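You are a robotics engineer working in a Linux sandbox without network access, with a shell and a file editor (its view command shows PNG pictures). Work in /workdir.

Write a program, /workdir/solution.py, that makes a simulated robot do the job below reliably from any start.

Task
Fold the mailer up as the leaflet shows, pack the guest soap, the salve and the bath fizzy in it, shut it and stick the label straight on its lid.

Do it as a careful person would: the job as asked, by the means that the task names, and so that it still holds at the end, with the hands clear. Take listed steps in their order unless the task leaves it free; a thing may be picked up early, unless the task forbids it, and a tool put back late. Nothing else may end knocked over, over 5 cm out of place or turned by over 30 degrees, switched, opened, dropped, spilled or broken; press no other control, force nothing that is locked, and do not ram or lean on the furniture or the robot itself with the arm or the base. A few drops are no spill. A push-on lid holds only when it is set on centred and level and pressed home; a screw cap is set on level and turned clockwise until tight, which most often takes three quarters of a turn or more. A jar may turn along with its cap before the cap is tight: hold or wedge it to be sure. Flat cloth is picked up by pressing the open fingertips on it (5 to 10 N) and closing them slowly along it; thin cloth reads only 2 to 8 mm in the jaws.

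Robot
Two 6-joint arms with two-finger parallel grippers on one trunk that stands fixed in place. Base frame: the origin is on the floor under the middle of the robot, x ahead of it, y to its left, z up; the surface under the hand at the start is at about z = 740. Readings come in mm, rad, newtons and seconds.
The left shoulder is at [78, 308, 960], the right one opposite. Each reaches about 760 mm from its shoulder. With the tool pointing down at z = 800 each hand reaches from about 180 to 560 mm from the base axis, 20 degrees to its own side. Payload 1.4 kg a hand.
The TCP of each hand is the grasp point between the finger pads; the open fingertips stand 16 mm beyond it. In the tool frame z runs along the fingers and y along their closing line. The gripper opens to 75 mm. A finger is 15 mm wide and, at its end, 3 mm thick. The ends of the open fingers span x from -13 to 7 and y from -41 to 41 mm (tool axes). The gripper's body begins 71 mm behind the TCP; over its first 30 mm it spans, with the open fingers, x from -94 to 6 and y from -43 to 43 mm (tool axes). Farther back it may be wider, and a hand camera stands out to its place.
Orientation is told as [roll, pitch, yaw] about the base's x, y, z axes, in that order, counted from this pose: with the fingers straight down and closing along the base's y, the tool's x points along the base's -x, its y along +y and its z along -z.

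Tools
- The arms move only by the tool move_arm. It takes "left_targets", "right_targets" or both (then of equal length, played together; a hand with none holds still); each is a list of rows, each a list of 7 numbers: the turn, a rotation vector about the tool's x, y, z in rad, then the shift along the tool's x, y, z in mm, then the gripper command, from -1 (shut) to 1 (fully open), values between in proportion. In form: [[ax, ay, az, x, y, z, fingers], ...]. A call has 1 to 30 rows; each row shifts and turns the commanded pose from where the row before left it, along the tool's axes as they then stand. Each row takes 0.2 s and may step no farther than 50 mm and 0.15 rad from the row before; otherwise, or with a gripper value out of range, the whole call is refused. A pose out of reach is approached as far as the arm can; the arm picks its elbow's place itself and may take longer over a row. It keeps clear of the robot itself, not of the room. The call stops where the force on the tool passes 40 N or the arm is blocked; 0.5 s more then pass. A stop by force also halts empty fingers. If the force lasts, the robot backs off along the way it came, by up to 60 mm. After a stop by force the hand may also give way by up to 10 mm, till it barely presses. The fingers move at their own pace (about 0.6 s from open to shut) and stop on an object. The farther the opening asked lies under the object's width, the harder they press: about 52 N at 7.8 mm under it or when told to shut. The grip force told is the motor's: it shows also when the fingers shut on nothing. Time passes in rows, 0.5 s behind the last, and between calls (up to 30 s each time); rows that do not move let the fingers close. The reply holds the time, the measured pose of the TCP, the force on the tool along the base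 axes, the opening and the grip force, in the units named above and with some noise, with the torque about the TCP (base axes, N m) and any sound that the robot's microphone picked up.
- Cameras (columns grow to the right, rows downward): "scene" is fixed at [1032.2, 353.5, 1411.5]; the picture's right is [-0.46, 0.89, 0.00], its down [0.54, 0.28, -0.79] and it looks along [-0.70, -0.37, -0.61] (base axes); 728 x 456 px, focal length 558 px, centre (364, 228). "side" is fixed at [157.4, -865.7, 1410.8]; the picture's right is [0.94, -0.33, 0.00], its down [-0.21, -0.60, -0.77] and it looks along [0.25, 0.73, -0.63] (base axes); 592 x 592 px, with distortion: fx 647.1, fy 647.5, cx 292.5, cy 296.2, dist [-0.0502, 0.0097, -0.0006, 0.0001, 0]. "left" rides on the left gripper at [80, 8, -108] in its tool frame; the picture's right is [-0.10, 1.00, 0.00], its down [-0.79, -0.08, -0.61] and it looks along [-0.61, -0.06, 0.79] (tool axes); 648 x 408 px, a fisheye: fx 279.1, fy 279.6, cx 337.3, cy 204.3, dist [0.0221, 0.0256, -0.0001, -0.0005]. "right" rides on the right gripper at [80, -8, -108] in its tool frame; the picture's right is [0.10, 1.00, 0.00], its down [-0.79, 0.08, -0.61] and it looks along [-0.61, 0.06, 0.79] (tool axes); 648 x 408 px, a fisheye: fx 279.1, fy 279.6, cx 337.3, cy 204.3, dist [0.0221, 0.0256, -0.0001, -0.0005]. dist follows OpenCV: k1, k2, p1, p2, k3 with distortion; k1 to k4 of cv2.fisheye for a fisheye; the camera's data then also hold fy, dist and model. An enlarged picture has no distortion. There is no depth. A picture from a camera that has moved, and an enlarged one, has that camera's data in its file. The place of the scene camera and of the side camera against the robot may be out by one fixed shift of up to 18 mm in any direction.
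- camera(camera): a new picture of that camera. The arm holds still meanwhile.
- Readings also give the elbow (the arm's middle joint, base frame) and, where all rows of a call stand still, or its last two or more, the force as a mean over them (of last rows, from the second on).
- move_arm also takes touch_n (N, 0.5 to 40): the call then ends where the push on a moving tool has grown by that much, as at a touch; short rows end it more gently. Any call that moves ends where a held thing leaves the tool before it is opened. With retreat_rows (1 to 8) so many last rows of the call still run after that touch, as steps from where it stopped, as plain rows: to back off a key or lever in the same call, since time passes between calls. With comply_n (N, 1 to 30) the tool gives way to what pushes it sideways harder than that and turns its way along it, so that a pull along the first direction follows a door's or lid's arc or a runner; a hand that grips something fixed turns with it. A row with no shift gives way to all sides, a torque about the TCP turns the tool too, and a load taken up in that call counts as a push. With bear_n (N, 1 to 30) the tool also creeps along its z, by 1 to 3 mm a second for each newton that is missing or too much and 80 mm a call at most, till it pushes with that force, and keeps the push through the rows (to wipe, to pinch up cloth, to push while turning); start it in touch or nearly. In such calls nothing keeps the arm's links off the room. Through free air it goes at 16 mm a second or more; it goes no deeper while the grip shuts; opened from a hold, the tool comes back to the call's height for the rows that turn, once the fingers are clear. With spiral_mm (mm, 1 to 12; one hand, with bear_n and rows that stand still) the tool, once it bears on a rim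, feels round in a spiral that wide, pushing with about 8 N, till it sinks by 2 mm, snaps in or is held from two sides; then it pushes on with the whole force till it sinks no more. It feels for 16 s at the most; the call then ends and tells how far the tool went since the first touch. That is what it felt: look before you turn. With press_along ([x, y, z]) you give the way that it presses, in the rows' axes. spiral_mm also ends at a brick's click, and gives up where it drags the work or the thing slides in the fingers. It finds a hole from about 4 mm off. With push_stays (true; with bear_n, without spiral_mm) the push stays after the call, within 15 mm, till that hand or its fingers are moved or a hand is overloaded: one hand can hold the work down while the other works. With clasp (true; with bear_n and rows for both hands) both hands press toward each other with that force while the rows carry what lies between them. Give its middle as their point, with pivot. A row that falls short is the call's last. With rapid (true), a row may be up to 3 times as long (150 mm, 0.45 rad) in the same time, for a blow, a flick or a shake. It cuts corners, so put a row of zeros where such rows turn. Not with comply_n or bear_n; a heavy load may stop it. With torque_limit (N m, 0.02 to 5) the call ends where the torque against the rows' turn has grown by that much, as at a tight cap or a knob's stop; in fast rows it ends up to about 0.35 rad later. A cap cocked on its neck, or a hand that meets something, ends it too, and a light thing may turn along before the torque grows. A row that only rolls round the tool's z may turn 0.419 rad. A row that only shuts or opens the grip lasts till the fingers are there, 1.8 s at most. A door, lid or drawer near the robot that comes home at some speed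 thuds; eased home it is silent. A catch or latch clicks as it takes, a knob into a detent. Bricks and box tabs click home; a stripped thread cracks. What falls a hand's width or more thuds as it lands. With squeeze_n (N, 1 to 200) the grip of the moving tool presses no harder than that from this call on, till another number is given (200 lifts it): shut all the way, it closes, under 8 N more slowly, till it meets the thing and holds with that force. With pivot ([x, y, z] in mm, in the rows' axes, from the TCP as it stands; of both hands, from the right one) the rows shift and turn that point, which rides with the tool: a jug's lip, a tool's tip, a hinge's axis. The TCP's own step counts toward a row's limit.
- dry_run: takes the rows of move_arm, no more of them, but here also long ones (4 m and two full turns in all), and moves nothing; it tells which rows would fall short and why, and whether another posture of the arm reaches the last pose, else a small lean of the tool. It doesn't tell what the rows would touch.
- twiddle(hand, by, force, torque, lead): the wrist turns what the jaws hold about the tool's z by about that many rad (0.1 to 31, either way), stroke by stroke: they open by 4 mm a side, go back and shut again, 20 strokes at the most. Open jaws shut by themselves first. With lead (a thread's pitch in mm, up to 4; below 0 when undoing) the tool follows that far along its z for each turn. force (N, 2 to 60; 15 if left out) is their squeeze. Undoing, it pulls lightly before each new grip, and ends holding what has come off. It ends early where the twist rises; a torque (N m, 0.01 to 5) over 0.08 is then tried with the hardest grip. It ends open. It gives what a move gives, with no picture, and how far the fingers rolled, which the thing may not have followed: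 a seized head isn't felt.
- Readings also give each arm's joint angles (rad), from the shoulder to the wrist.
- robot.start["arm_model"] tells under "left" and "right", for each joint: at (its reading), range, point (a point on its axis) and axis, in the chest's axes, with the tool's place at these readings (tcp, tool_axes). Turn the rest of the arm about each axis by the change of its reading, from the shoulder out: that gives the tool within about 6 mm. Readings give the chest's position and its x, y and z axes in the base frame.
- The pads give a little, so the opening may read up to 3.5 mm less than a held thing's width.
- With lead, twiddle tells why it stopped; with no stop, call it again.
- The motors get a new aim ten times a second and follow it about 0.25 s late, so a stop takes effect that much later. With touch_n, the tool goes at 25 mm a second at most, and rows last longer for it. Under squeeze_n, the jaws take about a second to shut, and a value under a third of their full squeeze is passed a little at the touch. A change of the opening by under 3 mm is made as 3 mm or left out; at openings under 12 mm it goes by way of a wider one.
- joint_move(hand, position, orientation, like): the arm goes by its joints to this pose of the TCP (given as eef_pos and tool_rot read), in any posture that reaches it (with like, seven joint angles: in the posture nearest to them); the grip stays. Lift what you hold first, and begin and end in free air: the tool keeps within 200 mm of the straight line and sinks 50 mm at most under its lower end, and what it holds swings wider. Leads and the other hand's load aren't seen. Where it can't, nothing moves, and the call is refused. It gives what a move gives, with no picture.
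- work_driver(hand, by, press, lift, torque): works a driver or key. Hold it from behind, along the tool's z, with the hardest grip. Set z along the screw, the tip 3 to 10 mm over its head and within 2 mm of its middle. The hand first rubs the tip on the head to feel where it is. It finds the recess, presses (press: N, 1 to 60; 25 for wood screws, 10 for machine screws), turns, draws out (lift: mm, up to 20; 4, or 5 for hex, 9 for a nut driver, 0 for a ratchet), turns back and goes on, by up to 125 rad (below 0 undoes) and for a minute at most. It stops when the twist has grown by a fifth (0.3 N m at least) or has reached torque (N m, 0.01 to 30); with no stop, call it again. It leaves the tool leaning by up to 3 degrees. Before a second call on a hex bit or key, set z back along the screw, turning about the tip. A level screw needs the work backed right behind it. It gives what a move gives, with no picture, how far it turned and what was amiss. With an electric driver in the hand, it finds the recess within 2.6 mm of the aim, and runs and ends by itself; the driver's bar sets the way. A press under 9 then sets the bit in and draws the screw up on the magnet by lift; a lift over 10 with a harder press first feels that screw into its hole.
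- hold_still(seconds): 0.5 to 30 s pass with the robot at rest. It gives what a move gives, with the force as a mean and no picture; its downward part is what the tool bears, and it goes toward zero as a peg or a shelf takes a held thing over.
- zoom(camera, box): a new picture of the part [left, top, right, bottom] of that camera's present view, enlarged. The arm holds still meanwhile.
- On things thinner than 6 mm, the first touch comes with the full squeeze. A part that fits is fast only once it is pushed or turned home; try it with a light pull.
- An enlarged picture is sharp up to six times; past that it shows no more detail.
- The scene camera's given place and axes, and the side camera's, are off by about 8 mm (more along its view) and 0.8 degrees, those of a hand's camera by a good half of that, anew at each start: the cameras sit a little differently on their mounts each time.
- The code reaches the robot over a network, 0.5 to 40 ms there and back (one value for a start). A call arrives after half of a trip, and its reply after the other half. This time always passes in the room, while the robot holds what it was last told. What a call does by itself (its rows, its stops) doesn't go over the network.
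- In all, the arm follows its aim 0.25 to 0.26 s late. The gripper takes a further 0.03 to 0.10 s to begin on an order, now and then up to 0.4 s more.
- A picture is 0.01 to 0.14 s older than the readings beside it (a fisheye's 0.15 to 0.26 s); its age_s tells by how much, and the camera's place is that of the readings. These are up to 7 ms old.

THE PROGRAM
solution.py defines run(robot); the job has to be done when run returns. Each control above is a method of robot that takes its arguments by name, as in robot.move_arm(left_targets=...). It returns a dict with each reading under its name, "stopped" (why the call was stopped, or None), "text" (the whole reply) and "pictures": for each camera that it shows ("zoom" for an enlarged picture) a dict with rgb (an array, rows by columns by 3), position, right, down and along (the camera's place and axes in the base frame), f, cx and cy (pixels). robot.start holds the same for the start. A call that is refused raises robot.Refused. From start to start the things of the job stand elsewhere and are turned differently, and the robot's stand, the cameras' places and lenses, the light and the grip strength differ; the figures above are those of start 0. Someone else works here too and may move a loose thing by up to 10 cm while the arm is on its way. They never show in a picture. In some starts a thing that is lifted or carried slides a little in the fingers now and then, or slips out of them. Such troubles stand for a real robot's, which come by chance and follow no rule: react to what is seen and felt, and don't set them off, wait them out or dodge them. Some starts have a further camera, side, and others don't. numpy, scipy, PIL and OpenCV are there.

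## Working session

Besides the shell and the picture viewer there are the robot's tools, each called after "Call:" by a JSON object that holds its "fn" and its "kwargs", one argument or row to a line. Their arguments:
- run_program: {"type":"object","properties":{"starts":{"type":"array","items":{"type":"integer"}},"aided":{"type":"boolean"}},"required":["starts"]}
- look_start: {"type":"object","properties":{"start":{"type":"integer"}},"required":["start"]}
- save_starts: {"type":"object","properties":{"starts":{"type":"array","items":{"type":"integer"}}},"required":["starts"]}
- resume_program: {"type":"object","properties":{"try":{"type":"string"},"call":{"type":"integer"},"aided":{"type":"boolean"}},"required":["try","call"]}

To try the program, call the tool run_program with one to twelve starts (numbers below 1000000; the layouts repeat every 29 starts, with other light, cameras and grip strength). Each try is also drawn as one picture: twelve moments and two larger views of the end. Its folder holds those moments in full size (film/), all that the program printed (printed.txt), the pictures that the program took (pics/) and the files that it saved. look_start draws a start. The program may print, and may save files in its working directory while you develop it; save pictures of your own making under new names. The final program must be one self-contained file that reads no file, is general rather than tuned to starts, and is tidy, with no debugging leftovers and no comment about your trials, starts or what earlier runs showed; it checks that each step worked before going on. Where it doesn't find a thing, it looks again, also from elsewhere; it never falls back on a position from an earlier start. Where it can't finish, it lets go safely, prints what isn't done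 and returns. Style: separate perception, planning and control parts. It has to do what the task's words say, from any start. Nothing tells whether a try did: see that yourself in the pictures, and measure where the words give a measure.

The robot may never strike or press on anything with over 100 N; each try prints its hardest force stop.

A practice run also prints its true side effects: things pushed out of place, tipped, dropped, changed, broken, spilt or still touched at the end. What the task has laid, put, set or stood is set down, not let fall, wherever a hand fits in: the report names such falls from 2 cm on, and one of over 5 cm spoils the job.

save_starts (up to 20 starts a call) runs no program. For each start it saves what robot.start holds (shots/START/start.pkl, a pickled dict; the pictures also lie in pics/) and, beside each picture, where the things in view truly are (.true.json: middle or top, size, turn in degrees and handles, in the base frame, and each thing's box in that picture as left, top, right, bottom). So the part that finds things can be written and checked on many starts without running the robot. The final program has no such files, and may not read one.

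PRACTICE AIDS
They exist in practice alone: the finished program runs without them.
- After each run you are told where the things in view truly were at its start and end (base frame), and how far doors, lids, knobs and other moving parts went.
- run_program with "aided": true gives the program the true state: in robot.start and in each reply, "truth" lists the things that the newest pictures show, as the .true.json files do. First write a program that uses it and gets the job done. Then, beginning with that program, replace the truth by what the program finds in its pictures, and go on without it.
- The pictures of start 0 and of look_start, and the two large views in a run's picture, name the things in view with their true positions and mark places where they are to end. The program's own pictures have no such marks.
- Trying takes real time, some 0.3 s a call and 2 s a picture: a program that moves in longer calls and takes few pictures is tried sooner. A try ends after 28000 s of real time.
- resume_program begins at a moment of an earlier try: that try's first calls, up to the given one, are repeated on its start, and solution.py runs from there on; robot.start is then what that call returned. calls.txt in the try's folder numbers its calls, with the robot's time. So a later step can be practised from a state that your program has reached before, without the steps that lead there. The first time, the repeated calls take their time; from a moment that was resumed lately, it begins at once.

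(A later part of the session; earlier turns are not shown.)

```bash
cd /workdir && cat src/30_view.py src/32_things.py src/34_folded.py
```

```text
# ======================================================================================
# Perception
# ======================================================================================

WOOD = np.array([175, 140, 89], np.float32)
# Hues, as 100 times the logarithms of red and of blue over green.
PALETTE = (("wood", (22, -45)), ("wood", (15, -31)), ("wood", (42, -48)), ("teal", (-55, -9)),
           ("green", (-14, -28)), ("pink", (33, -17)), ("white", (3, -8)))


class View:
    """A picture with its lens, and its camera's pose (x right, y down, z along the view)."""

    def __init__(self, picture):
        self.rgb = np.asarray(picture["rgb"], np.float32)
        self.size = np.array(self.rgb.shape[1::-1])
        self.focal = np.array([picture["f"], picture.get("fy") or picture["f"]])
        self.centre = np.array([picture["cx"], picture["cy"]]) - 0.5
        self.model = picture.get("model")
        self.dist = np.array(picture.get("dist", ()), float)
        u, _, vt = np.linalg.svd(np.array([picture[k] for k in ("right", "down", "along")]).T)
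        self.pose = pose(picture["position"], u @ vt)

    def fisheye_gain(self, angle):
        return 1 + sum(k * angle ** (2 * n + 2) for n, k in enumerate(self.dist))

    def pixels(self, points):
        local = apply(inverse(self.pose), points)
        if self.model == "fisheye":
            radius = np.linalg.norm(local[..., :2], axis=-1, keepdims=True) + 1e-9
            angle = np.arctan2(radius, local[..., 2:])
            flat = local[..., :2] / radius * angle * self.fisheye_gain(np.minimum(angle, 1.5))
        else:
            flat = local[..., :2] / np.maximum(local[..., 2:], 1.0)
            if self.dist.any():
                k1, k2, p1, p2, k3 = self.dist
                r2 = np.minimum((flat ** 2).sum(-1, keepdims=True), 1.5)
                flat = (flat * (1 + k1 * r2 + k2 * r2 ** 2 + k3 * r2 ** 3
                                + 2 * (flat @ (p2, p1))[..., None]) + r2 * (p2, p1))
        return self.centre + self.focal * flat

    def local_rays(self, pixels):
        flat = (np.asarray(pixels, float).reshape(-1, 2) - self.centre) / self.focal
        if self.model == "fisheye":
            radius = np.linalg.norm(flat, axis=1, keepdims=True) + 1e-9
            angle = radius
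            for _ in range(12):
                angle = radius / self.fisheye_gain(angle)
            return np.c_[flat / radius * np.sin(angle), np.cos(angle)]
        if self.dist.any():
            flat = cv2.undistortPoints(flat[:, None], np.eye(3), self.dist)[:, 0]
        return unit(np.c_[flat, np.ones(len(flat))])

    def on_level(self, pixels, z):
        """Where the rays through these pixels meet the level plane at height z."""
        rays = self.local_rays(pixels) @ self.pose[:3, :3].T
        return self.pose[:3, 3] + rays * ((z - self.pose[2, 3]) / np.minimum(rays[:, 2:], -0.02))

    def shows(self, pixels, border=3):
        inside = ((pixels >= border) & (pixels < self.size - border)).all(-1)
        if self.model == "fisheye":
            inside &= np.linalg.norm((pixels - self.centre) / self.focal, axis=-1) < 1.13
        return inside

    def colours(self):
        """The name of each pixel's colour."""
        rgb = cv2.GaussianBlur(self.rgb, (0, 0), 0.8) + 4
        hues = 100 * np.log(rgb[..., ::2] / rgb[..., 1:2])
        names, centres = zip(*PALETTE)
        colours = np.array(names)[cdist(hues.reshape(-1, 2), centres).argmin(1)].reshape(hues.shape[:2])
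        colours[(colours == "white") & (rgb[..., 1] < 128)] = "grey"
        colours[rgb[..., 1] < np.where(np.isin(colours, ("grey", "wood")), 55, 22)] = "black"
        return colours

    def evidence(self, inside, outside):
        """1 where a pixel has a colour of the thing, -1 where it has one of its background."""
        return np.isin(self.colours, inside.split()).astype(np.float32) - np.isin(self.colours, outside.split())


def sample(image, pixels):
    """Interpolated values of an image at a two-dimensional array of pixels."""
    pixels = np.asarray(pixels, np.float32)
    return cv2.remap(image, pixels[..., 0], pixels[..., 1], cv2.INTER_LINEAR)


def is_wood(rgb):
    red, green, blue = np.moveaxis(rgb, -1, 0)
    return (red > 1.25 * blue) & (red > 1.03 * green) & (green > 1.05 * blue) & (red > 45)


def white_balance(view):
    """The gains that give the wooden table its usual colour in a camera's pictures."""
    pixels = view.pixels(table_grid(10)[30:58, 35:115])
    colours = sample(view.rgb, pixels)[view.shows(pixels)]
    return WOOD / np.median(np.vstack([WOOD, colours[is_wood(colours)]]), 0)


class Outline:
    """Signed distance from the edge of the flat blank, in the box frame."""

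    ORIGIN, SCALE = np.array([-330, -220]), 4

    def __init__(self):
        mask = np.zeros((620 * self.SCALE, 660 * self.SCALE), np.uint8)
        shapes = [(panel.outline, 1) for panel in PANELS.values()] + [(slot, 0) for slot in SLOTS]
        for shape, value in shapes:
            corners = np.round((shape - self.ORIGIN) * self.SCALE * 16).astype(np.int32)
            cv2.fillPoly(mask, [corners], value, shift=4)
        inside, outside = (cv2.distanceTransform(m, cv2.DIST_L2, 0) for m in (mask, 1 - mask))
        self.field = cv2.GaussianBlur(np.where(mask, 1 - inside, outside), (0, 0), 1) / self.SCALE

    def distance(self, points):
        cells = (points[..., :2] - self.ORIGIN) * self.SCALE
        return ndimage.map_coordinates(self.field, [cells[..., 1], cells[..., 0]], order=1,
                                       mode="nearest", output=float)


OUTLINE = Outline()


def table_grid(step, z=TABLE_Z):
    x, y = np.meshgrid(np.arange(0, 900, step), np.arange(-750, 750, step), indexing="ij")
    return np.stack([x, y, np.full(x.shape, z)], -1).astype(float)


def find_shape(views, colours, distance, height=0.0, yaws=(0,), allowed=lambda x, y: True):
    """Where, roughly, a level shape lies that has this signed distance function, and how well it shows (up to 1)."""
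    step, half = 5, 60
    grid = table_grid(step, TABLE_Z + height)
    votes, weights = 0.0, 1e-3
    for view in views:
        pixels, rays = view.pixels(grid), grid - view.pose[:3, 3]
        weight = view.shows(pixels) * view.focal.prod() * np.abs(rays[..., 2]) / np.linalg.norm(rays, axis=-1) ** 3
        votes, weights = votes + weight * sample(view.evidence(*colours), pixels), weights + weight
    votes = np.pad(votes / weights, half).astype(np.float32)
    offsets = step * np.stack(np.mgrid[-half:half + 1, -half:half + 1], -1)
    best = (None, -np.inf)
    for yaw in yaws:
        distances = distance(offsets @ on_table(0, 0, yaw)[:2, :2])
        inside, around = distances < 0, (distances > 5) & (distances < 25)
        template = (inside / inside.sum() - around / around.sum()).astype(np.float32) / 2
        scores = cv2.matchTemplate(votes, template, cv2.TM_CCORR) * allowed(grid[..., 0], grid[..., 1])
        cell = np.unravel_index(scores.argmax(), scores.shape)
        if scores[cell] > best[1]:
            best = (on_table(*grid[cell][:2], yaw), scores[cell])
    return best


def find_blank(views):
    return find_shape(views, ("teal", "wood"), OUTLINE.distance, yaws=range(-180, 180, 3))[0]


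def same_blank(first, second):
    """Whether the blank lies at the same place in two pictures of a fixed camera."""
    before, after = (view.evidence("teal", "wood") for view in (first, second))
    return (before * after < 0).sum() < 0.02 * (before > 0).sum()


def fingertip_ray(views, mount):
    """The direction in which a hand's camera sees the corner of its shut fingers, which are dark in every picture."""
    view = views[0]
    window = view.pixels(apply(view.pose @ inverse(mount), TIP_CORNER)) + np.mgrid[-30:30:0.25, -30:30:0.25].T
    brightest = np.max([sample(view.rgb[..., 1], window) for view in views], 0)
    dark = window[brightest < np.percentile(brightest, (3, 75)).mean()]
    top = dark[:, 1].min()
    return view.local_rays((dark[dark[:, 1] < top + 3, 0].mean(), top))[0]


def teal_borders(view, width=9):
    """Subpixel points, with their normals, where teal card ends against so many pixels of wood or cut edge."""
    image = cv2.GaussianBlur(view.rgb, (0, 0), 0.6)
    teal = (view.colours == "teal").astype(np.uint8)
    contours = [c[:, 0] for c in cv2.findContours(teal, cv2.RETR_LIST, cv2.CHAIN_APPROX_NONE)[0]
                if len(c) > 30]
    if not contours:
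        return np.zeros((2, 0, 2))
    points = np.vstack(contours)
    slope = np.stack(np.gradient(cv2.GaussianBlur(teal.astype(np.float32), (0, 0), 1.5))[::-1], -1)
    normals = -unit(slope[points[:, 1], points[:, 0]])
    steps = np.arange(-4, width + 0.1, 0.5)
    colours = sample(image, points[:, None] + steps[:, None] * normals[:, None])
    beyond = colours[:, -4:].mean(1)
    cool = colours[..., 1:].sum(-1) - colours[..., 0] * (beyond[:, 1:].sum(-1) / (beyond[:, 0] + 1e-3))[:, None]
    cool /= np.maximum(cool[:, :3].mean(1, keepdims=True), 1.0)
    rows, cross = np.arange(len(points)), np.argmax(cool < 0.5, 1)
    before, after = cool[rows, cross - 1], cool[rows, cross]
    shift = steps[cross - 1] + 0.5 * (before - 0.5) / np.maximum(before - after, 1e-6)
    return np.array([points + shift[:, None] * normals, normals])[:, is_wood(beyond) & (cross > 3) & (cross < 14)]


def locate_camera(view, blank):
    """The camera's pose in the frame of the flat blank, or None if the outline does not fit."""
    borders, _ = teal_borders(view)
    if len(borders) < 200:
        return None
    rays, guess = view.local_rays(borders), inverse(blank) @ view.pose
    reach = np.linalg.norm(guess[:3, 3])

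    def moved(x):
        return pose(guess[:3, 3] + x[:3], rotation(x[3:] / reach) @ guess[:3, :3])

    def misfit(x, stiffness):
        camera = moved(x)
        directions = rays @ camera[:3, :3].T
        ranges = (CARD - camera[2, 3]) / np.minimum(directions[:, 2], -0.05)
        distances = OUTLINE.distance(camera[:3, 3] + directions * ranges[:, None])
        return np.r_[distances * np.median(ranges) / ranges, stiffness * x]

    x = np.zeros(6)
    for tolerance, stiffness in ((10, 1), (3, 0.3), (1, 0.03), (0.4, 0.003)):
        x = least_squares(misfit, x, loss="cauchy", f_scale=tolerance, args=(stiffness,),
                          max_nfev=30).x
    fitting = np.abs(misfit(x, 0)[:-6]) < 1.2
    return moved(x) if fitting.sum() > 200 and fitting.mean() > 0.55 else None


def rim(corners, z, step=12.0):
    """Points along a level polygon, so close that a fisheye doesn't bend the lines between them."""
    corners = np.asarray(corners, float)
    points = np.vstack([np.linspace(a, b, 1 + int(np.linalg.norm(b - a) / step), endpoint=False)
                        for a, b in zip(corners, np.roll(corners, -1, 0))])
    return np.c_[points, np.full(len(points), z)]


def rectangle(x, y):
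    return [(x, y), (-x, y), (-x, -y), (x, -y)]


class Silhouette:
    """Tells how well a body, given as rims, covers what has its colours in some pictures."""

    def __init__(self, views, colours):
        self.views = [(view, view.evidence(*colours)) for view in views]

    def covered(self, rims):
        points, ends = np.vstack(rims), np.cumsum([len(points) for points in rims])[:-1]
        for view, evidence in self.views:
            mask = np.zeros(evidence.shape, np.uint8)
            for pixels in np.split(np.round(16 * view.pixels(points)).astype(np.int32), ends):
                cv2.fillPoly(mask, [pixels], 1, shift=4)
            yield evidence[mask.view(bool)]

    def score(self, rims):
        return sum(values.sum() for values in self.covered(rims))

    def share(self, rims):
        """How much of what the body covers, but for what hides it, has its colours."""
        values = np.concatenate(list(self.covered(rims)))
        return (values > 0).sum() / max(np.count_nonzero(values), len(values) / 3, 100)


def climb(merit, start, steps, halvings=4):
    """The top of a function, found by steps along each axis that get ever shorter."""
    best, top = np.array(start, float), merit(np.array(start, float))
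    for scale in 0.5 ** np.arange(halvings + 1):
        origin = None
        while origin is not best:
            origin = best
            for step in [*np.diag(steps), *-np.diag(steps), None]:
                trial = 2 * best - origin if step is None else best + scale * step
                value = merit(trial)
                if value > top:
                    best, top = trial, value
    return best


def moved(frame, x, y, turn, rise=0.0, tilt=0.0):
    return frame @ pose((x, y, rise), rotation(np.radians([tilt, 0, turn])))


DISC = arc(0, 0, 24, 0, 345, 24)
LABEL = [rim(rectangle(30, 45), 0)]
# For each thing: its colours and those round it, its rims, and the steps by which it may be `moved`.
LOOKS = {"guest soap": (("pink white grey", "wood"), [rim(rectangle(35, 24), z) for z in range(0, 25, 3)], (8, 8, 8)),
         "salve": (("white grey", "wood"), [rim(DISC, 22)], (8, 8, 0)),
         "bath fizzy": (("green", "wood"), [rim(DISC, z) for z in range(1, 23, 3)], (8, 8, 0)),
         "label": (("white", "wood grey black"), LABEL, (8, 8, 8)),
         "held label": (("white grey", "wood teal"), LABEL, (6, 6, 6, 6, 6)),
         "stuck label": (("white grey", "wood teal"), LABEL, (8, 8, 8))}


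def fit_thing(views, name, guess, turns=(0,)):
    """A good's or the label's frame, from its outline near a guess; None if it doesn't show there."""
    colours, rims, steps = LOOKS[name]
    silhouette = Silhouette(views, colours)

    def body(change):
        return [apply(moved(guess, *change), points) for points in rims]

    def merit(change):
        return silhouette.score(body(change))

    best = max((climb(merit, turn * np.eye(len(steps))[2], steps) for turn in turns), key=merit)
    return moved(guess, *best) if silhouette.share(body(best)) > 0.7 else None


def find_goods(views):
    """The frames of those goods that the pictures show on the tray's side of the table."""
    goods = {}
    for name, colour, radius in (("bath fizzy", "green", 22), ("guest soap", "pink", 40), ("salve", "white", 20)):
        def allowed(x, y):
            spans = [np.hypot(x - frame[0, 3], y - frame[1, 3]) for frame in goods.values()]
            return np.all([y > 0, y < 520, x > 130, x < 780, *((span > 40) & (span < 260) for span in spans)], 0)

        guess, _ = find_shape(views, (colour, "wood"), lambda points: np.linalg.norm(points, axis=-1) - radius,
                              TRAY_FLOOR + 20, allowed=allowed)
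        frame = fit_thing(views, name, guess @ pose((0, 0, TRAY_FLOOR)), (0, 45, 90, 135) if name == "guest soap" else (0,))
        if frame is not None:
            goods[name] = frame
    return goods


def find_label(views):
    guess, _ = find_shape(views, ("white", "grey black"), lambda points: box_distance(points, 0, (30, 45)),
                          LABEL_HEIGHT, range(-150, -29, 10), lambda x, y: (y < -200) & (y > -650) & (x > 200) & (x < 730))
    frame = fit_thing(views, "label", guess @ pose((0, 0, LABEL_HEIGHT)))
    return {} if frame is None else {"label": frame}


def find_table_edge(views, blank):
    """The x at which the table begins: most pictures show bright wood behind it and something darker before it."""
    near = apply(blank, mailer_points({}))[:, 0].min()
    grid, votes = table_grid(4)[:55, 120:235] + (near - 120, 0, 0), 0.0
    for view in views:
        pixels = view.pixels(grid)
        bright, kind = (sample(image, pixels) for image in (view.rgb[..., 1], view.evidence("wood", "teal")))
        open_to_view = view.shows(pixels) & (kind > -0.1)
        votes += ((bright[4:] > 1.3 * bright[:-4]) & (kind[4:] > 0.9) & open_to_view[:-4] & open_to_view[4:]).sum(1)
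    return grid[2 + ndimage.gaussian_filter1d(votes, 1.5).argmax(), 0, 0]


def find_leaflet(views, blank):
    """The frame at the foot of the white board that stands behind the blank."""
    far = apply(blank, PANELS["tuck"].samples)[:, 0].max()
    return find_shape(views, ("white grey", "wood"), lambda points: box_distance(points, (0, 15), (205, 15)),
                      yaws=range(-110, -69, 2), allowed=lambda x, y: (x > far - 20) & (np.abs(y - blank[1, 3]) < 250))[0]


class BlankEdges:
    """Points along the edges of the blank's panels, and which of them a camera can see."""

    ORIGIN = np.array([-240, -130])

    def __init__(self):
        self.map = np.full((420, 480), -1, np.int16)
        loops = [(0, slot[::int(np.sign(slot[0].prod()))][::-1]) for slot in SLOTS]
        for index, panel in enumerate(PANELS.values()):
            cv2.fillPoly(self.map, [np.round(panel.outline - self.ORIGIN).astype(np.int32)], index)
            loops.append((index, panel.outline))
        rims = [rim(loop, 0, 6) for _, loop in loops]
        steps = np.vstack([np.roll(points, -1, 0) - points for points in rims])
        self.panel = np.repeat([index for index, _ in loops], [len(points) for points in rims])
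        self.points, self.along = np.vstack(rims) + steps / 2, unit(steps)

    def seen_from(self, view, frames):
        """The panel, the place on the face that looks at the camera and the normal in the picture, for open edges."""
        eyes = np.array([apply(inverse(frame), view.pose[:3, 3]) for frame in frames])
        facing = unit(eyes[self.panel] - self.points - (0, 0, CARD / 2))[:, 2:]
        points = self.points + (facing > 0) * (0, 0, CARD)
        here, further, outside = (carried(frames[self.panel], points + shift)
                                  for shift in (0, self.along, 2.5 * np.cross(self.along, (0, 0, 1))))
        pixels = view.pixels(here)
        seen = view.shows(pixels) & (np.abs(facing[:, 0]) > 0.1)
        for index, (frame, eye) in enumerate(zip(frames, eyes)):
            rays = apply(inverse(frame), outside) - eye
            share = (CARD / 2 - eye[2]) / (rays[:, 2] + 1e-9)
            cells = np.clip(np.round((eye + share[:, None] * rays)[:, :2] - self.ORIGIN), 0, (479, 419)).astype(int)
            seen &= (self.map[cells[:, 1], cells[:, 0]] != index) | (share < 0) | ((share - 1) * np.linalg.norm(rays, axis=1) > 8)
        normals = unit(view.pixels(further) - pixels)[:, ::-1] * (-1, 1) * np.sign(facing)
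        return self.panel[seen], points[seen], normals[seen]


EDGES = BlankEdges()
CREASES = ["pitch", "roll", *list(PANELS)[1:]]
PANEL_RIMS = [rim(panel.outline, CARD / 2, 25) for panel in PANELS.values()]


def carried(frames, points):
    """Each point as its own frame carries it."""
    return np.einsum("nij,nj->ni", frames[:, :3, :3], points) + frames[:, :3, 3]


class MailerFit:
    """Fits the mailer's place and creases to pictures, starting from what is expected.

    The unknowns, among them how far each camera is out, are counted in units of their likely size.
    """

    def __init__(self, views, box, angles, loose):
        self.cameras, self.views, self.box = list(views), list(views.values()), box
        self.expected = np.array([angles.get(name, 0.0) for name in CREASES])
        self.spread = np.r_[20, 20, 8, [20 if name in loose else 0.4 for name in CREASES]]
        self.camera_spread = np.repeat([(1.5, 0.005) if name in HANDS else (0.6, 0) for name in views], 3, axis=1)
        self.x = np.zeros(self.spread.size + self.camera_spread.size)
        self.silhouette = Silhouette(self.views, ("teal", "wood"))

    def state(self, x):
        change = x[:self.spread.size] * self.spread
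        return moved(self.box, *change[:3]), dict(zip(CREASES, self.expected + change[3:]))

    def frames(self, x):
        box, angles = self.state(x)
        return box @ np.array(list(panel_frames(angles).values()))

    def body(self, x):
        return [*map(apply, self.frames(x), PANEL_RIMS)]

    def cover(self, wide):
        """Roughly: the mailer is laid over as much teal and as little wood as can be."""
        def merit(x):
            return self.silhouette.score(self.body(x @ free)) - (300 if wide else 1500) * np.abs(x).sum()

        free = np.eye(self.x.size)[np.flatnonzero(self.spread > 3)]
        starts = itertools.product((0, -3, 3) if wide else (0,), repeat=3)
        self.x = max((climb(merit, np.pad(start, (0, len(free) - 3)), np.full(len(free), 0.8), 3) for start in starts),
                     key=merit) @ free

    def fits(self):
        return self.silhouette.share(self.body(self.x)) > 0.88

    def slips(self, x):
        return x[self.spread.size:].reshape(-1, 6) * self.camera_spread

    def hand_error(self, hand, tip):
        """How far a hand's fingertips lie from where they were thought to be."""
        index = self.cameras.index(hand)
        slip = self.slips(self.x)[index]
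        return slip[:3] + np.cross(slip[3:], (tip - self.views[index].pose)[:3, 3])

    def project(self, x, edges):
        frames = self.frames(x)
        for view, slip, (panels, points, *_) in zip(self.views, self.slips(x), edges):
            rays = (carried(frames[panels], points) - view.pose[:3, 3] - slip[:3]) @ rotation(slip[3:])
            yield view.pixels(view.pose[:3, 3] + rays), np.linalg.norm(rays, axis=1) / view.focal[0]

    def sharpen(self):
        """Exactly: its edges are drawn to the nearest borders of teal that face the same way."""
        borders = [np.concatenate([teal_borders(view, 3), teal_borders(view, 7), np.full((2, 1, 2), 1e4)], 1)
                   for view in self.views]
        trees = [cKDTree(np.c_[points, 12 * normals]) for points, normals in borders]
        for tolerance in (5, 4, 3, 2, 2, 1.5, 1, 1):
            edges = [EDGES.seen_from(view, self.frames(self.x)) for view in self.views]
            targets, weights = [], []
            for (pixels, scale), (*_, normals), border, tree in zip(self.project(self.x, edges), edges, borders, trees):
                nearest, facing = border[:, tree.query(np.c_[pixels, 12 * normals])[1]]
                targets.append(nearest)
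                weights.append(((facing * normals).sum(1) > 0.85)
                               / (1 + (np.linalg.norm(nearest - pixels, axis=1) * scale / (2 * tolerance)) ** 4))

            def misfit(x):
                return np.concatenate([((pixels - target) * edge[2]).sum(1) * scale * weight / tolerance ** 0.5
                                       for (pixels, scale), target, edge, weight in zip(self.project(x, edges), targets, edges, weights)] + [x])

            now = misfit(self.x)
            slopes = np.array([misfit(self.x + step) - now for step in 0.01 * np.eye(self.x.size)]).T / 0.01
            self.x = self.x - np.linalg.lstsq(slopes, now, rcond=None)[0]
        self.support = [round(w.sum()) for w in weights]
        self.doubt = np.sqrt(np.diag(np.linalg.inv(slopes.T @ slopes)))[:self.spread.size] * self.spread
        self.debug = edges, weights
```

```bash
cd /workdir && cat src/40_plan.py src/42_room.py src/46_goods.py src/47_pack.py src/48_places.py src/50_control.py
```

```text
# ======================================================================================
# Planning
# ======================================================================================

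OVERFOLD = 142.0    # card that is held this far over springs back to nearly square
SETTING_TIME = 5.0  # s for which a crease is held bent
DRAG_EXCESS = 1.15  # fingertips creep on the card that they drag
THRUST = 12.0       # N against a cut edge, so that friction can lift it
ELBOW_ROOM = 25.0   # what an arm keeps free around it on its way
FORK = 40.0         # opening of a hand that has one finger under a panel and one over it


def sprung_back(degrees):
    """Where a crease comes to rest after it was held at this angle."""
    return 0.61 * degrees - 3.5


def grip(position, heading=-90.0, lean=(0.0, 0.0)):
    """A fingertip pose.

    With the fingers straight down, `heading` is the direction (degrees from X) in which the
    camera stands out; the hand is then leant over its tips by `lean` degrees towards X and Y.
    """
    upright = np.array([[cosd(heading), sind(heading), 0], [sind(heading), -cosd(heading), 0],
                        [0, 0, -1]]).T
    return pose(position, rotation(np.radians([-lean[1], lean[0], 0])) @ upright)


def rest_pose(hand):
    return grip((290, -SIDE[hand] * 310, TABLE_Z + 220), 180)


def survey_poses(hand, blank):
    """Varied poses from which a hand's camera sees most of the flat blank."""
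    side = SIDE[hand]
    x, y, _ = apply(blank, (0, 30, 0))
    frame = on_table(np.clip(x, 320, 420), y, -90)
    wishes = [(0, 30, 150, 0, (0, 0)), (60, 20, 105, 0, (40, 0)), (90, -10, 105, 60, (35, -10)),
              (0, -10, 115, 110, (10, 10)), (-40, 10, 105, 50, (-15, 0)), (0, 40, 110, 10, (0, -25)),
              (90, 30, 105, -50, (15, -10)), (60, 0, 110, -30, (20, 20)), (-30, 10, 105, 20, (30, 10))]
    poses = []
    for aside, ahead, up, turn, lean in wishes:
        for back in range(0, 200, 20):
            wish = frame @ grip((side * (aside + back), ahead - 0.6 * back, up), -90 + side * turn,
                                (side * lean[0], lean[1]))
            if joint_margin(hand, wish) > 0.2:
                poses.append(wish)
                break
    return poses


def viewing_pose(room, hand, point, obstacles, height=150):
    """A pose, about this far over the table, from which a hand's camera looks down on a point."""
    def merit(choice):
        back, turn, pitch = choice
        tip = tip_for(*choice)
        space = min(room.margin(hand, tip), gap_between(arm_balls(hand, joint_angles(hand, tip), 0.0), obstacles))
        off_axis = np.degrees(np.arccos(unit(apply(inverse(tip), point) - (85, 0, -124)) @ (-0.3, 0, 0.95)))
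        return 3 * min(space, 25) - back / 10 - abs(turn) / 10 - max(off_axis - 8, 0)

    def tip_for(back, turn, pitch):
        heading = homeward + turn
        direction = np.array([cosd(heading), sind(heading)])
        return grip((*point[:2] + back * direction, TABLE_Z + height), heading, pitch * direction)

    homeward = np.degrees(np.arctan2(*(SHOULDER * (1, SIDE[hand], 1) - point)[1::-1]))
    return tip_for(*max(itertools.product(range(-40, 241, 40), (0, -45, 45, -90, 90), range(-20, 31, 10)), key=merit))


HAND_BALLS = np.array([(86, -8, -131, 21), (40, -8, -135, 8), (-50, 0, -58, 14), (-44, 0, -135, 30),
                       (-44, 0, -175, 34), *((x, y, -92, 14) for x in (-84, -44, -4) for y in (-33, 33))])
FINGER_BALLS = np.array([(0, 0, -5, 6), (-6, 0, -18, 11), (-4, 4, -38, 10), (-29, 4, -38, 10), (-6, 10, -62, 14),
                         (-42, 8, -60, 14), (-75, 10, -74, 14)])


def arm_balls(hand, angles, opening=None, bare=0.0):
    """Balls (x, y, z, radius) that fill an arm; with an opening also its fingers, but for `bare` mm."""
    tip, joints, axes = arm_chain(angles)
    balls = HAND_BALLS if opening is None else np.vstack(
        [HAND_BALLS] + [(FINGER_BALLS + (0, opening / 2, 0, 0)) * (1, side, 1, 1) for side in (-1, 1)])
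    balls = balls[balls[:, 2] < -bare]
    forearm = joints[3] + np.outer((0, 60, 120, 180), rotation(FOREARM_BEND * axes[2]) @ unit(joints[2] - joints[3]))
    centres = np.vstack([apply(tip, balls[:, :3]), joints[4] - 61 * axes[4], joints[2], forearm])
    return np.c_[centres * (1, SIDE[hand], 1), np.r_[balls[:, 3], 42, 72, 46, 36, 42, 76]]


def mailer_points(angles):
    frames = panel_frames(angles)
    return np.vstack([apply(frames[name], panel.samples) for name, panel in PANELS.items()])


def mailer_balls(box, angles):
    """Small balls that cover the mailer."""
    return np.pad(apply(box, mailer_points(angles)), ((0, 0), (0, 1)), constant_values=CARD)


def gap_between(balls, others):
    return (cdist(balls[:, :3], others[:, :3]) - balls[:, 3:] - others[:, 3]).min()


def box_distance(points, centre, half):
    beyond = np.abs(points - centre) - half
    return np.linalg.norm(np.maximum(beyond, 0), axis=-1) + np.minimum(beyond.max(-1), 0)


TRUNK, SHOULDERS = ((0, 0, 821), (157, 440, 33)), ((60, 0, 905), (42, 342, 55))


class Room:
    """What stands around the mailer, as blocks: each a frame, a middle in it and half its size."""

    def __init__(self):
        self.blocks = {"trunk": (np.eye(4), *TRUNK), "unexplored": (on_table(0, 0, 0), 0, (2000, 2000, 70))}
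        self.table_edge = 0.0
        self.misread = {hand: np.zeros(3) for hand in HANDS}   # the robot keeps clear of itself by its readings

    def furnish(self, label, goods, leaflet):
        """The label lies on its feeder, and the goods on a tray beyond which the arms don't go."""
        soap, salve, fizzy = (goods[name][:2, 3] for name in GOODS)
        tray = on_table(*(0.4 * soap + 0.3 * salve + 0.3 * fizzy), np.degrees(np.arctan2(*(soap - fizzy)[::-1])) - 106)
        limit = max(410, *apply(tray, [(x, y, 0) for x in (-85, 85) for y in (-110, 110)])[:, 1] + 20)
        self.blocks = {"trunk": self.blocks["trunk"], "tray": (tray, 0, (85, 110, 15)),
                       "leaflet": (leaflet @ turn_about((0, 0, 0), RIGHTWARD, -20), (0, 200, 0), (900, 200, 400)),
                       "beyond": (on_table(0, limit + 500, 0), 0, (2000, 500, 2000))}
        self.blocks |= {name: (goods[name], 0, size) for name, size in GOODS.items()}
        self.set_feeder(label)

    def set_feeder(self, label):
        self.blocks |= {"feeder": (label, (0, 38, -LABEL_HEIGHT), (60, 60, 76)), "label": (label, 0, (30, 45, 1))}

    def clearance(self, points):
        return np.min([box_distance((points - frame[:3, 3]) @ frame[:3, :3], middle, half)
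                       for frame, middle, half in self.blocks.values()], 0)

    def in_the_way(self, hand, tip, opening):
        """Balls round an arm that the other one has to keep off, both in truth and by the readings."""
        balls = arm_balls(hand, joint_angles(hand, tip), opening) + (0, 0, 0, 4)
        return np.vstack([balls, balls + (*(self.misread[hand] - self.misread[OTHER[hand]]), 0)])

    def free(self, hand, balls):
        body = [box_distance(balls[:, :3] + self.misread[hand], *part) for part in (TRUNK, SHOULDERS)]
        return (np.min([self.clearance(balls[:, :3]), balls[:, 2] - TABLE_Z, *body], 0) - balls[:, 3]).min()

    def margin(self, hand, tip, opening=None):
        """How much room (mm) an arm has at this pose; a degree to a joint's end counts as 2 mm."""
        angles = joint_angles(hand, tip)
        ends = 2 * np.degrees(np.r_[angles - JOINT_LOW, JOINT_HIGH - angles].min())
        if ends < 0:
            return ends - separation(as_right(hand, arm_chain(angles)[0]), tip)[0]
        ends = min(ends, 10 + spare_reach(angles))
        if opening is not None:
            ends = min(ends, self.clearance(finger_edges(tip, opening)).min() + 10)
        return min(self.free(hand, arm_balls(hand, angles)), ends)

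    def route(self, hand, start, goal, opening, obstacles):
        """Poses on a short way through the joints' space that keeps off the room and the obstacles."""
        def clearance(angles):
            balls = arm_balls(hand, angles, opening)
            return min(self.free(hand, balls), gap_between(balls, obstacles))

        def steps(*corners):
            return np.vstack([np.linspace(a, b, 2 + int(np.abs((b - a) * JOINT_LEVER).max() / 18))[1:]
                              for a, b in zip(corners, corners[1:])])

        first, last = (joint_angles(hand, within_reach(hand, tip)) for tip in (start, goal))
        at_first, at_last = clearance(first), clearance(last)
        detours = np.random.default_rng(0).normal(size=(150, 6)) * np.linspace(0, 160, 150)[:, None] / JOINT_LEVER
        best, shortfall = None, np.inf
        for detour in detours:
            way = steps(first, *(np.clip(first + share * (last - first) + detour, JOINT_LOW + 0.1, JOINT_HIGH - 0.05)
                                 for share in (0.2, 0.8)), last)
            count, worst = np.arange(len(way)), 0.0
            wanted = np.minimum(ELBOW_ROOM, np.minimum(at_first + 2 * count, at_last + 2 * count[::-1]) - 2)
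            for index in np.argsort(count % 5, kind="stable"):
                worst = max(worst, wanted[index] - clearance(way[index]))
                if worst >= shortfall:
                    break
            else:
                best, shortfall = way, worst
                if worst == 0:
                    break
        return [as_right(hand, arm_chain(angles)[0]) for angles in best[-3::-2][::-1]] + [goal]


BERTHS = ((0, (33, 33)), (54, (0, 20)), (-53, (16, 28)))   # x in the box, and the pitches that fit there
FINGER_OUTLINE = np.array([(0, -6, 6, 2.5), (29, -34, 6, 7.5), (57, -61, 6, 19), (70, -94, 6, 24)])
FINGER_EDGES = np.array([(x, y, -up) for a, b in zip(FINGER_OUTLINE, FINGER_OUTLINE[1:])
                         for up, rear, front, thickness in np.linspace(a, b, 5) for x in (rear, front) for y in (0, thickness)])


def finger_edges(tip, opening):
    """Points along the edges of both fingers."""
    return apply(tip, np.vstack([(FINGER_EDGES + (0, opening / 2, 0)) * (1, side, 1) for side in (-1, 1)]))


def distance_from_good(points, name, frame):
    local = apply(inverse(frame), points)
    if name != "guest soap":
        local = np.c_[np.hypot(*local[:, :2].T), np.zeros(len(local)), local[:, 2]]
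    return box_distance(local, 0, GOODS[name]).min()


def holding_good(foot, heading, pitch):
    """The fingertip pose for a good that stands at `foot`; the hand leans to its camera's side."""
    return grip(np.add(foot, (0, 0, 15)), heading, pitch * np.array([cosd(heading), sind(heading)])) @ pose((2, 0, 7))


def plan_pick(room, hand, name, goods, pitches, obstacles):
    """The fingertip pose of the best hold on a good, and the nearest pitch within `pitches`."""
    def option(heading, pitch):
        tip, allowed = goods[name] @ holding_good((0, 0, 0), heading, pitch), np.clip(pitch, *pitches)
        space = min(12, room.margin(hand, tip) / 2, room.margin(hand, pose((0, 0, 70)) @ tip) / 2)
        if space > 0:
            space = min(space, gap_between(arm_balls(hand, joint_angles(hand, tip), 70), obstacles),
                        *(distance_from_good(finger_edges(tip, 70), *good) for good in goods.items() if good[0] != name))
        return min(space, 4 * space - 12) - abs(pitch - allowed) / 4 - abs(pitch) / 100, tip, allowed

    return max((option(heading, pitch) for heading in range(0, 360, 180 if name == "guest soap" else 15)
                for pitch in range(-10, 51, 5)), key=lambda choice: choice[0])[1:]


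def reachable_pitches(room, hand, box, x, pitches):
    """That part of a berth's range of pitches which leaves the arm most room."""
    choices = np.linspace(*pitches, 7)
    space = np.array([min(20, *(room.margin(hand, box @ step.pose) for step in
                                for_hand(hand, [setting_down(x, pitch).but((0, 0, up)) for up in (0, 80)])))
                      for pitch in choices])
    return choices[space > space.max() - 2][[0, -1]]


def setting_down(x, pitch):
    """The soap goes in the middle and a tin at either side, tipped so that the wrist clears the lid."""
    if x == 0:
        return Waypoint((0, 0, 0), 0).but(pose=holding_good((0, 4, CARD), -90, pitch))
    foot = np.array([x, 8, CARD + 4])
    return Waypoint((0, 0, 0), 0).but(pose=turn_about(foot, RIGHTWARD, 10) @ holding_good(foot, 0, pitch))


LABEL_SPOT = pose((21, 0, 60))


def holding_label(tilt, slant, heading, opening=0.0):
    """Fingers round the near end of a label that lies at the origin; they bend that end up by `tilt`."""
    spot = np.array([slant / 4, -33, 0])
    flat = Waypoint(spot, heading, (0, -90), opening)
    return flat.but(pose=turn_about((0, -22, 0), RIGHTWARD, -tilt) @ turn_about(spot, -DOWN, slant) @ flat.pose)


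def hanging_label(hold):
    """The frame of the held label, which droops a little, in that of the fingertips."""
    return inverse(holding_label(6, *hold[1:]).pose)


def plan_label(room, label, box):
    """The room (mm) that the right arm has, and its holds on the label at the feeder and on the lid."""
    def room_to_take(hold):
        return min(room.margin("right", label @ step.pose) for step in take_label(hold)[:3:2])

    def room_to_lay(hold):
        stroke = placed(LABEL_SPOT, leave_label(lay_label(hold)[-1]))[1:]
        over_lid = box_distance(finger_edges(stroke[0].pose, stroke[0].opening), 0, (98, 57, 60)).min()
        return min(14 + 3 * over_lid, *(room.margin("right", box @ step.pose) for step in stroke))

    def best_hold(room_to, turn):
        return max((min(22, room_to((tilt, *turn))) - tilt / 4, (tilt, *turn)) for tilt in range(24, 55, 6))

    options = [(best_hold(room_to_take, turn), best_hold(room_to_lay, turn))
               for turn in itertools.product(range(-40, 41, 10), (0, 180))]
    (first, take), (second, lay) = max(options, key=lambda holds: holds[0][0] + holds[1][0] - abs(holds[0][1][1]) / 20)
    return min(first + take[0] / 4, second + lay[0] / 4), take, lay


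def take_label(hold):
    around = holding_label(*hold, 28).but((0, -2, -5))
    pinch = holding_label(*hold).but((0, 0, 2))
    return [around.but((0, -30, 8)), around, pinch, pinch, pinch.but((0, 0, 25)), pinch.but((0, -5, 75))]


def lay_label(hold):
    """The hanging label's far end meets the lid first, and the rest is rolled down from there."""
    pinch = holding_label(*hold)
    origin = pinch.but(-pinch.pose[:3, 3] * (0, 1, 1))
    stroke = [origin.but((0, 45 - 77.5 * cosd(slope), 77.5 * sind(slope))) for slope in np.linspace(hold[0] + 16, 9, 6)]
    return [stroke[0].but((0, 0, 25)), *stroke]


def leave_label(pinch):
    apart = pinch.but(opening=12)
    return [apart, apart, apart.but((0, -32, 0))]


def dab(y):
    """The left hand's fingertips press the label down at one spot."""
    touch = Waypoint(apply(LABEL_SPOT, (0, y, 1)) * (-1, 1, 1), -60, (28, 0))
    return [touch.but((0, 0, 10)), touch.but(force=10 * DOWN), touch.but(force=10 * DOWN), touch.but((0, 0, 10))]


def nudge():
    """A push on the end of the front wall turns the shut box a little."""
    touch = Waypoint((85, -62, 30), 0, (10, -20))
    return [touch.but(shift) for shift in ((0, -20, 60), (0, -15, 0), (0, 25, 0), (0, -10, 0), (0, -20, 60))]


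def make_stages():
    """For each stage of the work: the mailer's shape, how much table it needs before its middle, and key waypoints."""
    def ends(*strokes):
        return [step for stroke in strokes for step in stroke[:2] + stroke[:1:-2]]

    walls = {"front": 87, "back": 87} | {f"{hand} {wall} ear": 90 for hand in HANDS for wall in ("front", "back")}
    sides = [walls | {f"{hand} {part}": 90 for hand in hands for part in ("outer", "top", "inner")}
             for hands in (["right"], HANDS)]
    wing = scoop_wing() + ends(raise_wing(), leave_wing(), roll_wing(), pressing_side(0))
    flap = ends(*fold_ear("lid", 89, 160), clamp_tuck(), square_flap(91))
    return {
        "flat": ({}, 46, {"left": pin_down((30, 172), -45, (24, -24)),
                          "right": ends(brace_flap(), scoop_flap(), swing_lid((0, 55, 6), (82, 36, 6)))}),
        "walls": ({"back": 40}, 75, {"left": catch_front_wall() + [anchor_front_wall(104)],
                                     "right": [holding_flap(47, 33, 8), holding_flap(22, 60, 8)]
                                     + ends(swing_lid((56, 32, 50), (108, -7, 50)), leave_flap((84, 0, 50)))}),
        "ears": ({"front": 87, "back": 50}, 75,
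                 {"left": ends(*fold_ear("front", 87, 115), *fold_ear("back", 87, 115), take_ears()),
                  "right": ends(*fold_ear("front", 87, 142), *fold_ear("back", 52, 142), stand_back_wall(52))}),
        "right side": (walls, 65, {"left": take_ears(), "right": wing}),
        "left side": (sides[0], 65, {"left": wing, "right": [holding_side()]}),
        "packing": (sides[1], 65, {"left": [setting_down(*spot).but((0, 0, up)) for up in (0, 80)
                                            for spot in ((0, 33), (52, 10), (-52, 24))] + pressing_side(0),
                                   "right": [holding_side()]}),
        "lid": (sides[1], 75, {"left": flap,
                               "right": flap + [holding_tuck(0, 80, 35)] + ends(roll_tuck()) + lower_lid()[2:6]}),
    }


STAGES = make_stages()


def room_for(room, stage, box):
    """The room (mm) that the mailer and the arms have at each key moment of a stage."""
    angles, footing, strokes = STAGES[stage]
    return np.array([1.5 * room.clearance(apply(box, mailer_points(angles))).min(),
                     2 * (box[0, 3] - room.table_edge - footing) + 20,
                     *(room.margin(hand, box @ step.pose, step.opening)
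                       for hand, stroke in strokes.items() for step in for_hand(hand, stroke))])


def plan_place(room, box, stage, *later):
    """The place near the present one that suits a stage of the work, and if it can, later ones."""
    def want(stage, place):
        return np.linalg.norm(np.maximum(26 - room_for(room, stage, on_table(*place)), 0), 4)

    def cost(place, later=later):
        return (want(stage, place) ** 2 + sum(min(want(name, place), 30) for name in later) + (place[2] + 90) ** 2 / 10
                + np.linalg.norm(place - place_of(box)) / 6 + np.linalg.norm(place[:2] - (360, -40)) / 10)

    start = min((np.array([x, y, -90]) for x in range(260, 501, 40) for y in range(-200, 51, 25)),
                key=lambda place: cost(place, ()))
    simplex = np.vstack([start, start + np.diag([20, 20, 4])])
    return on_table(*minimize(cost, start, method="Nelder-Mead",
                              options={"initial_simplex": simplex, "xatol": 2, "fatol": 2, "maxfev": 90}).x)


def step_towards(room, box, goal):
    """Where one drag can take the flat blank on its way to a goal, without pushing anything."""
    def merit(change):
        gap = min(room.clearance(apply(on_table(*start + share * change), points)).min() for share in (0.5, 1))
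        return 10 * min(gap, 12) - np.linalg.norm((change - way) * (1, 1, 3))

    start, points = place_of(box), mailer_points({})
    way = place_of(goal) - start
    way *= min(1, 75 / (np.hypot(*way[:2]) + 1.3 * abs(way[2])))
    return on_table(*start + climb(merit, way, (8, 8, 3), 1))


# ======================================================================================
# Control
# ======================================================================================

def read_tip(reply, hand):
    """A hand's fingertip pose as its motors tell it."""
    roll, pitch, yaw = reply[f"{hand}_tool_rot"]
    axes = (rotation((0, 0, yaw)) @ rotation((0, pitch, 0)) @ rotation((roll, 0, 0))
            @ np.diag([-1.0, 1.0, -1.0]))
    return pose(reply[f"{hand}_eef_pos"], axes) @ pose(TIP_FROM_TCP)


class Rig:
    """Moves the hands to true poses and takes pictures whose cameras stand at true poses."""

    ROW_SECONDS, ROWS_PER_CALL = 0.2, 30

    def __init__(self, robot):
        self.robot = robot
        self.readings = {k: v for k, v in robot.start.items() if k != "pictures"}
        self.lenses = {name: View(picture) for name, picture in robot.start["pictures"].items()}
        self.fixed = {name: np.eye(4) for name in self.lenses if name not in HANDS}
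        self.gains = {name: white_balance(view) for name, view in self.lenses.items()}
        self.clicked = False
        self.unsure = set()
        self.command = {hand: self.read(hand) for hand in HANDS}
        self.opening = {hand: FULL_GAP for hand in HANDS}
        self.models = {hand: ArmModel(hand, inverse(self.read(hand)) @ self.lenses[hand].pose)
                       for hand in HANDS}

    def read(self, hand):
        return read_tip(self.readings, hand)

    def tip(self, hand):
        return self.models[hand].true_pose(self.read(hand))

    def aim(self, hand):
        return self.models[hand].true_pose(self.command[hand])

    def gap(self, hand):
        return self.readings[f"{hand}_finger_gap"]

    def force(self, hand):
        return np.array(self.readings[f"{hand}_contact_force"])

    def note(self, reply):
        self.readings.update({k: v for k, v in reply.items() if k != "pictures"})
        self.clicked |= bool(re.search("^heard.*click", reply["text"], re.MULTILINE))
        return reply["stopped"]

    def camera_pose(self, camera):
        if camera in HANDS:
            return self.models[camera].camera_on(self.tip(camera))
        return self.fixed[camera] @ self.lenses[camera].pose

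    def look(self, camera, points=None):
        """A new picture; with points, an enlarged one that just holds them."""
        lens = self.lenses[camera]
        told = self.read(camera) @ self.models[camera].mount if camera in HANDS else lens.pose
        true = self.camera_pose(camera)
        if points is None:
            view = View(self.robot.camera(camera=camera)["pictures"][camera])
        else:
            pixels = lens.pixels(apply(lens.pose @ inverse(true), points))
            low = np.clip(pixels.min(0), 0, lens.size - 24)
            high = np.clip(pixels.max(0), low + 24, lens.size)
            box = [int(v) for v in (*low, *high)]
            view = View(self.robot.zoom(camera=camera, box=box)["pictures"]["zoom"])
        view.pose = true @ inverse(told) @ view.pose
        view.rgb = (view.rgb * self.gains[camera]).astype(np.float32)
        return view

    def wait(self, seconds=0.5):
        self.note(self.robot.hold_still(seconds=seconds))

    def aim_anew(self, hand):
        """Rows are relative, and a stop leaves it unknown to what; so the aim is then given outright."""
        axes = self.command[hand][:3, :3] @ np.diag([-1.0, 1.0, -1.0])
        angles = np.r_[np.arctan2(axes[2, 1], axes[2, 2]), -np.arcsin(axes[2, 0]), np.arctan2(axes[1, 0], axes[0, 0])]
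        with contextlib.suppress(self.robot.Refused):
            if not self.note(self.robot.joint_move(hand=hand, position=apply(self.command[hand], -TIP_FROM_TCP).tolist(),
                                                   orientation=angles.tolist(), like=self.readings[f"{hand}_joint angles"])):
                self.unsure.remove(hand)

    def move(self, paths, speed=150.0, **options):
        """Play a list of (true pose, opening) for one hand or both."""
        aims = subdivide({hand: [(self.aim(hand), self.opening[hand])] + path for hand, path in paths.items()},
                         speed * self.ROW_SECONDS, 0.13)
        aims = {hand: [(within_reach(hand, self.models[hand].read_pose(tip)), opening) for tip, opening in rows]
                for hand, rows in aims.items()}
        for _ in attempts("an arm can't get to its pose", 12):
            aims = subdivide({hand: [(self.command[hand], self.opening[hand])] + rows for hand, rows in aims.items()},
                             46, 0.145)
            done = self.play({hand: rows[:self.ROWS_PER_CALL] for hand, rows in aims.items()}, **options)
            aims = {hand: rows[done:] for hand, rows in aims.items()}
            if not any(aims.values()):
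                break

    def play(self, aims, **options):
        """One call of move_arm through these (read pose, opening) rows; returns how many it got through."""
        targets = {}
        for hand in sorted(self.unsure):
            self.aim_anew(hand)
        for hand, rows in aims.items():
            tcps = [tip @ pose(-TIP_FROM_TCP) for tip, _ in [(self.command[hand], None)] + rows]
            steps = [inverse(a) @ b for a, b in zip(tcps, tcps[1:])]
            targets[f"{hand}_targets"] = [
                [*rotation_vector(step[:3, :3]).tolist(), *step[:3, 3].tolist(),
                 float(np.clip(2 * opening / FULL_GAP - 1, -1, 1))]
                for step, (_, opening) in zip(steps, rows)]
        stopped = self.note(self.robot.move_arm(**targets, **options))
        cut_short = [int(row) for row in re.findall(r"\brow (\d+)", self.readings["text"])]
        done = max(cut_short, default=len(rows))
        for hand, rows in aims.items():
            self.command[hand], self.opening[hand] = rows[done - 1]
            short = f"{hand} hand out of reach" in self.readings["text"]
            if short and separation(self.command[hand], self.read(hand))[0] > 20:
                stopped = stopped or "out of reach"
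            if short or stopped:
                self.unsure.add(hand)
                self.command[hand] = self.read(hand)
        if stopped and "left the tool" not in stopped:
            raise Blocked(f"an arm was held up ({stopped})")
        return done


def subdivide(paths, *longest):
    """Rows that lead along paths of (pose, opening) in step, none longer than these mm and rad."""
    rows = {hand: [] for hand in paths}
    for index in range(1, max(map(len, paths.values()))):
        legs = {hand: (path + index * path[-1:])[index - 1:index + 1] for hand, path in paths.items()}
        spans = np.array([separation(start[0], end[0]) for start, end in legs.values()])
        count = max(1, int(np.ceil((spans / longest).max())))
        for hand, ((start, was), (end, opening)) in legs.items():
            rows[hand] += [(blend(start, end, share), was + share * (opening - was))
                           for share in np.arange(1, count + 1) / count]
    return rows
```

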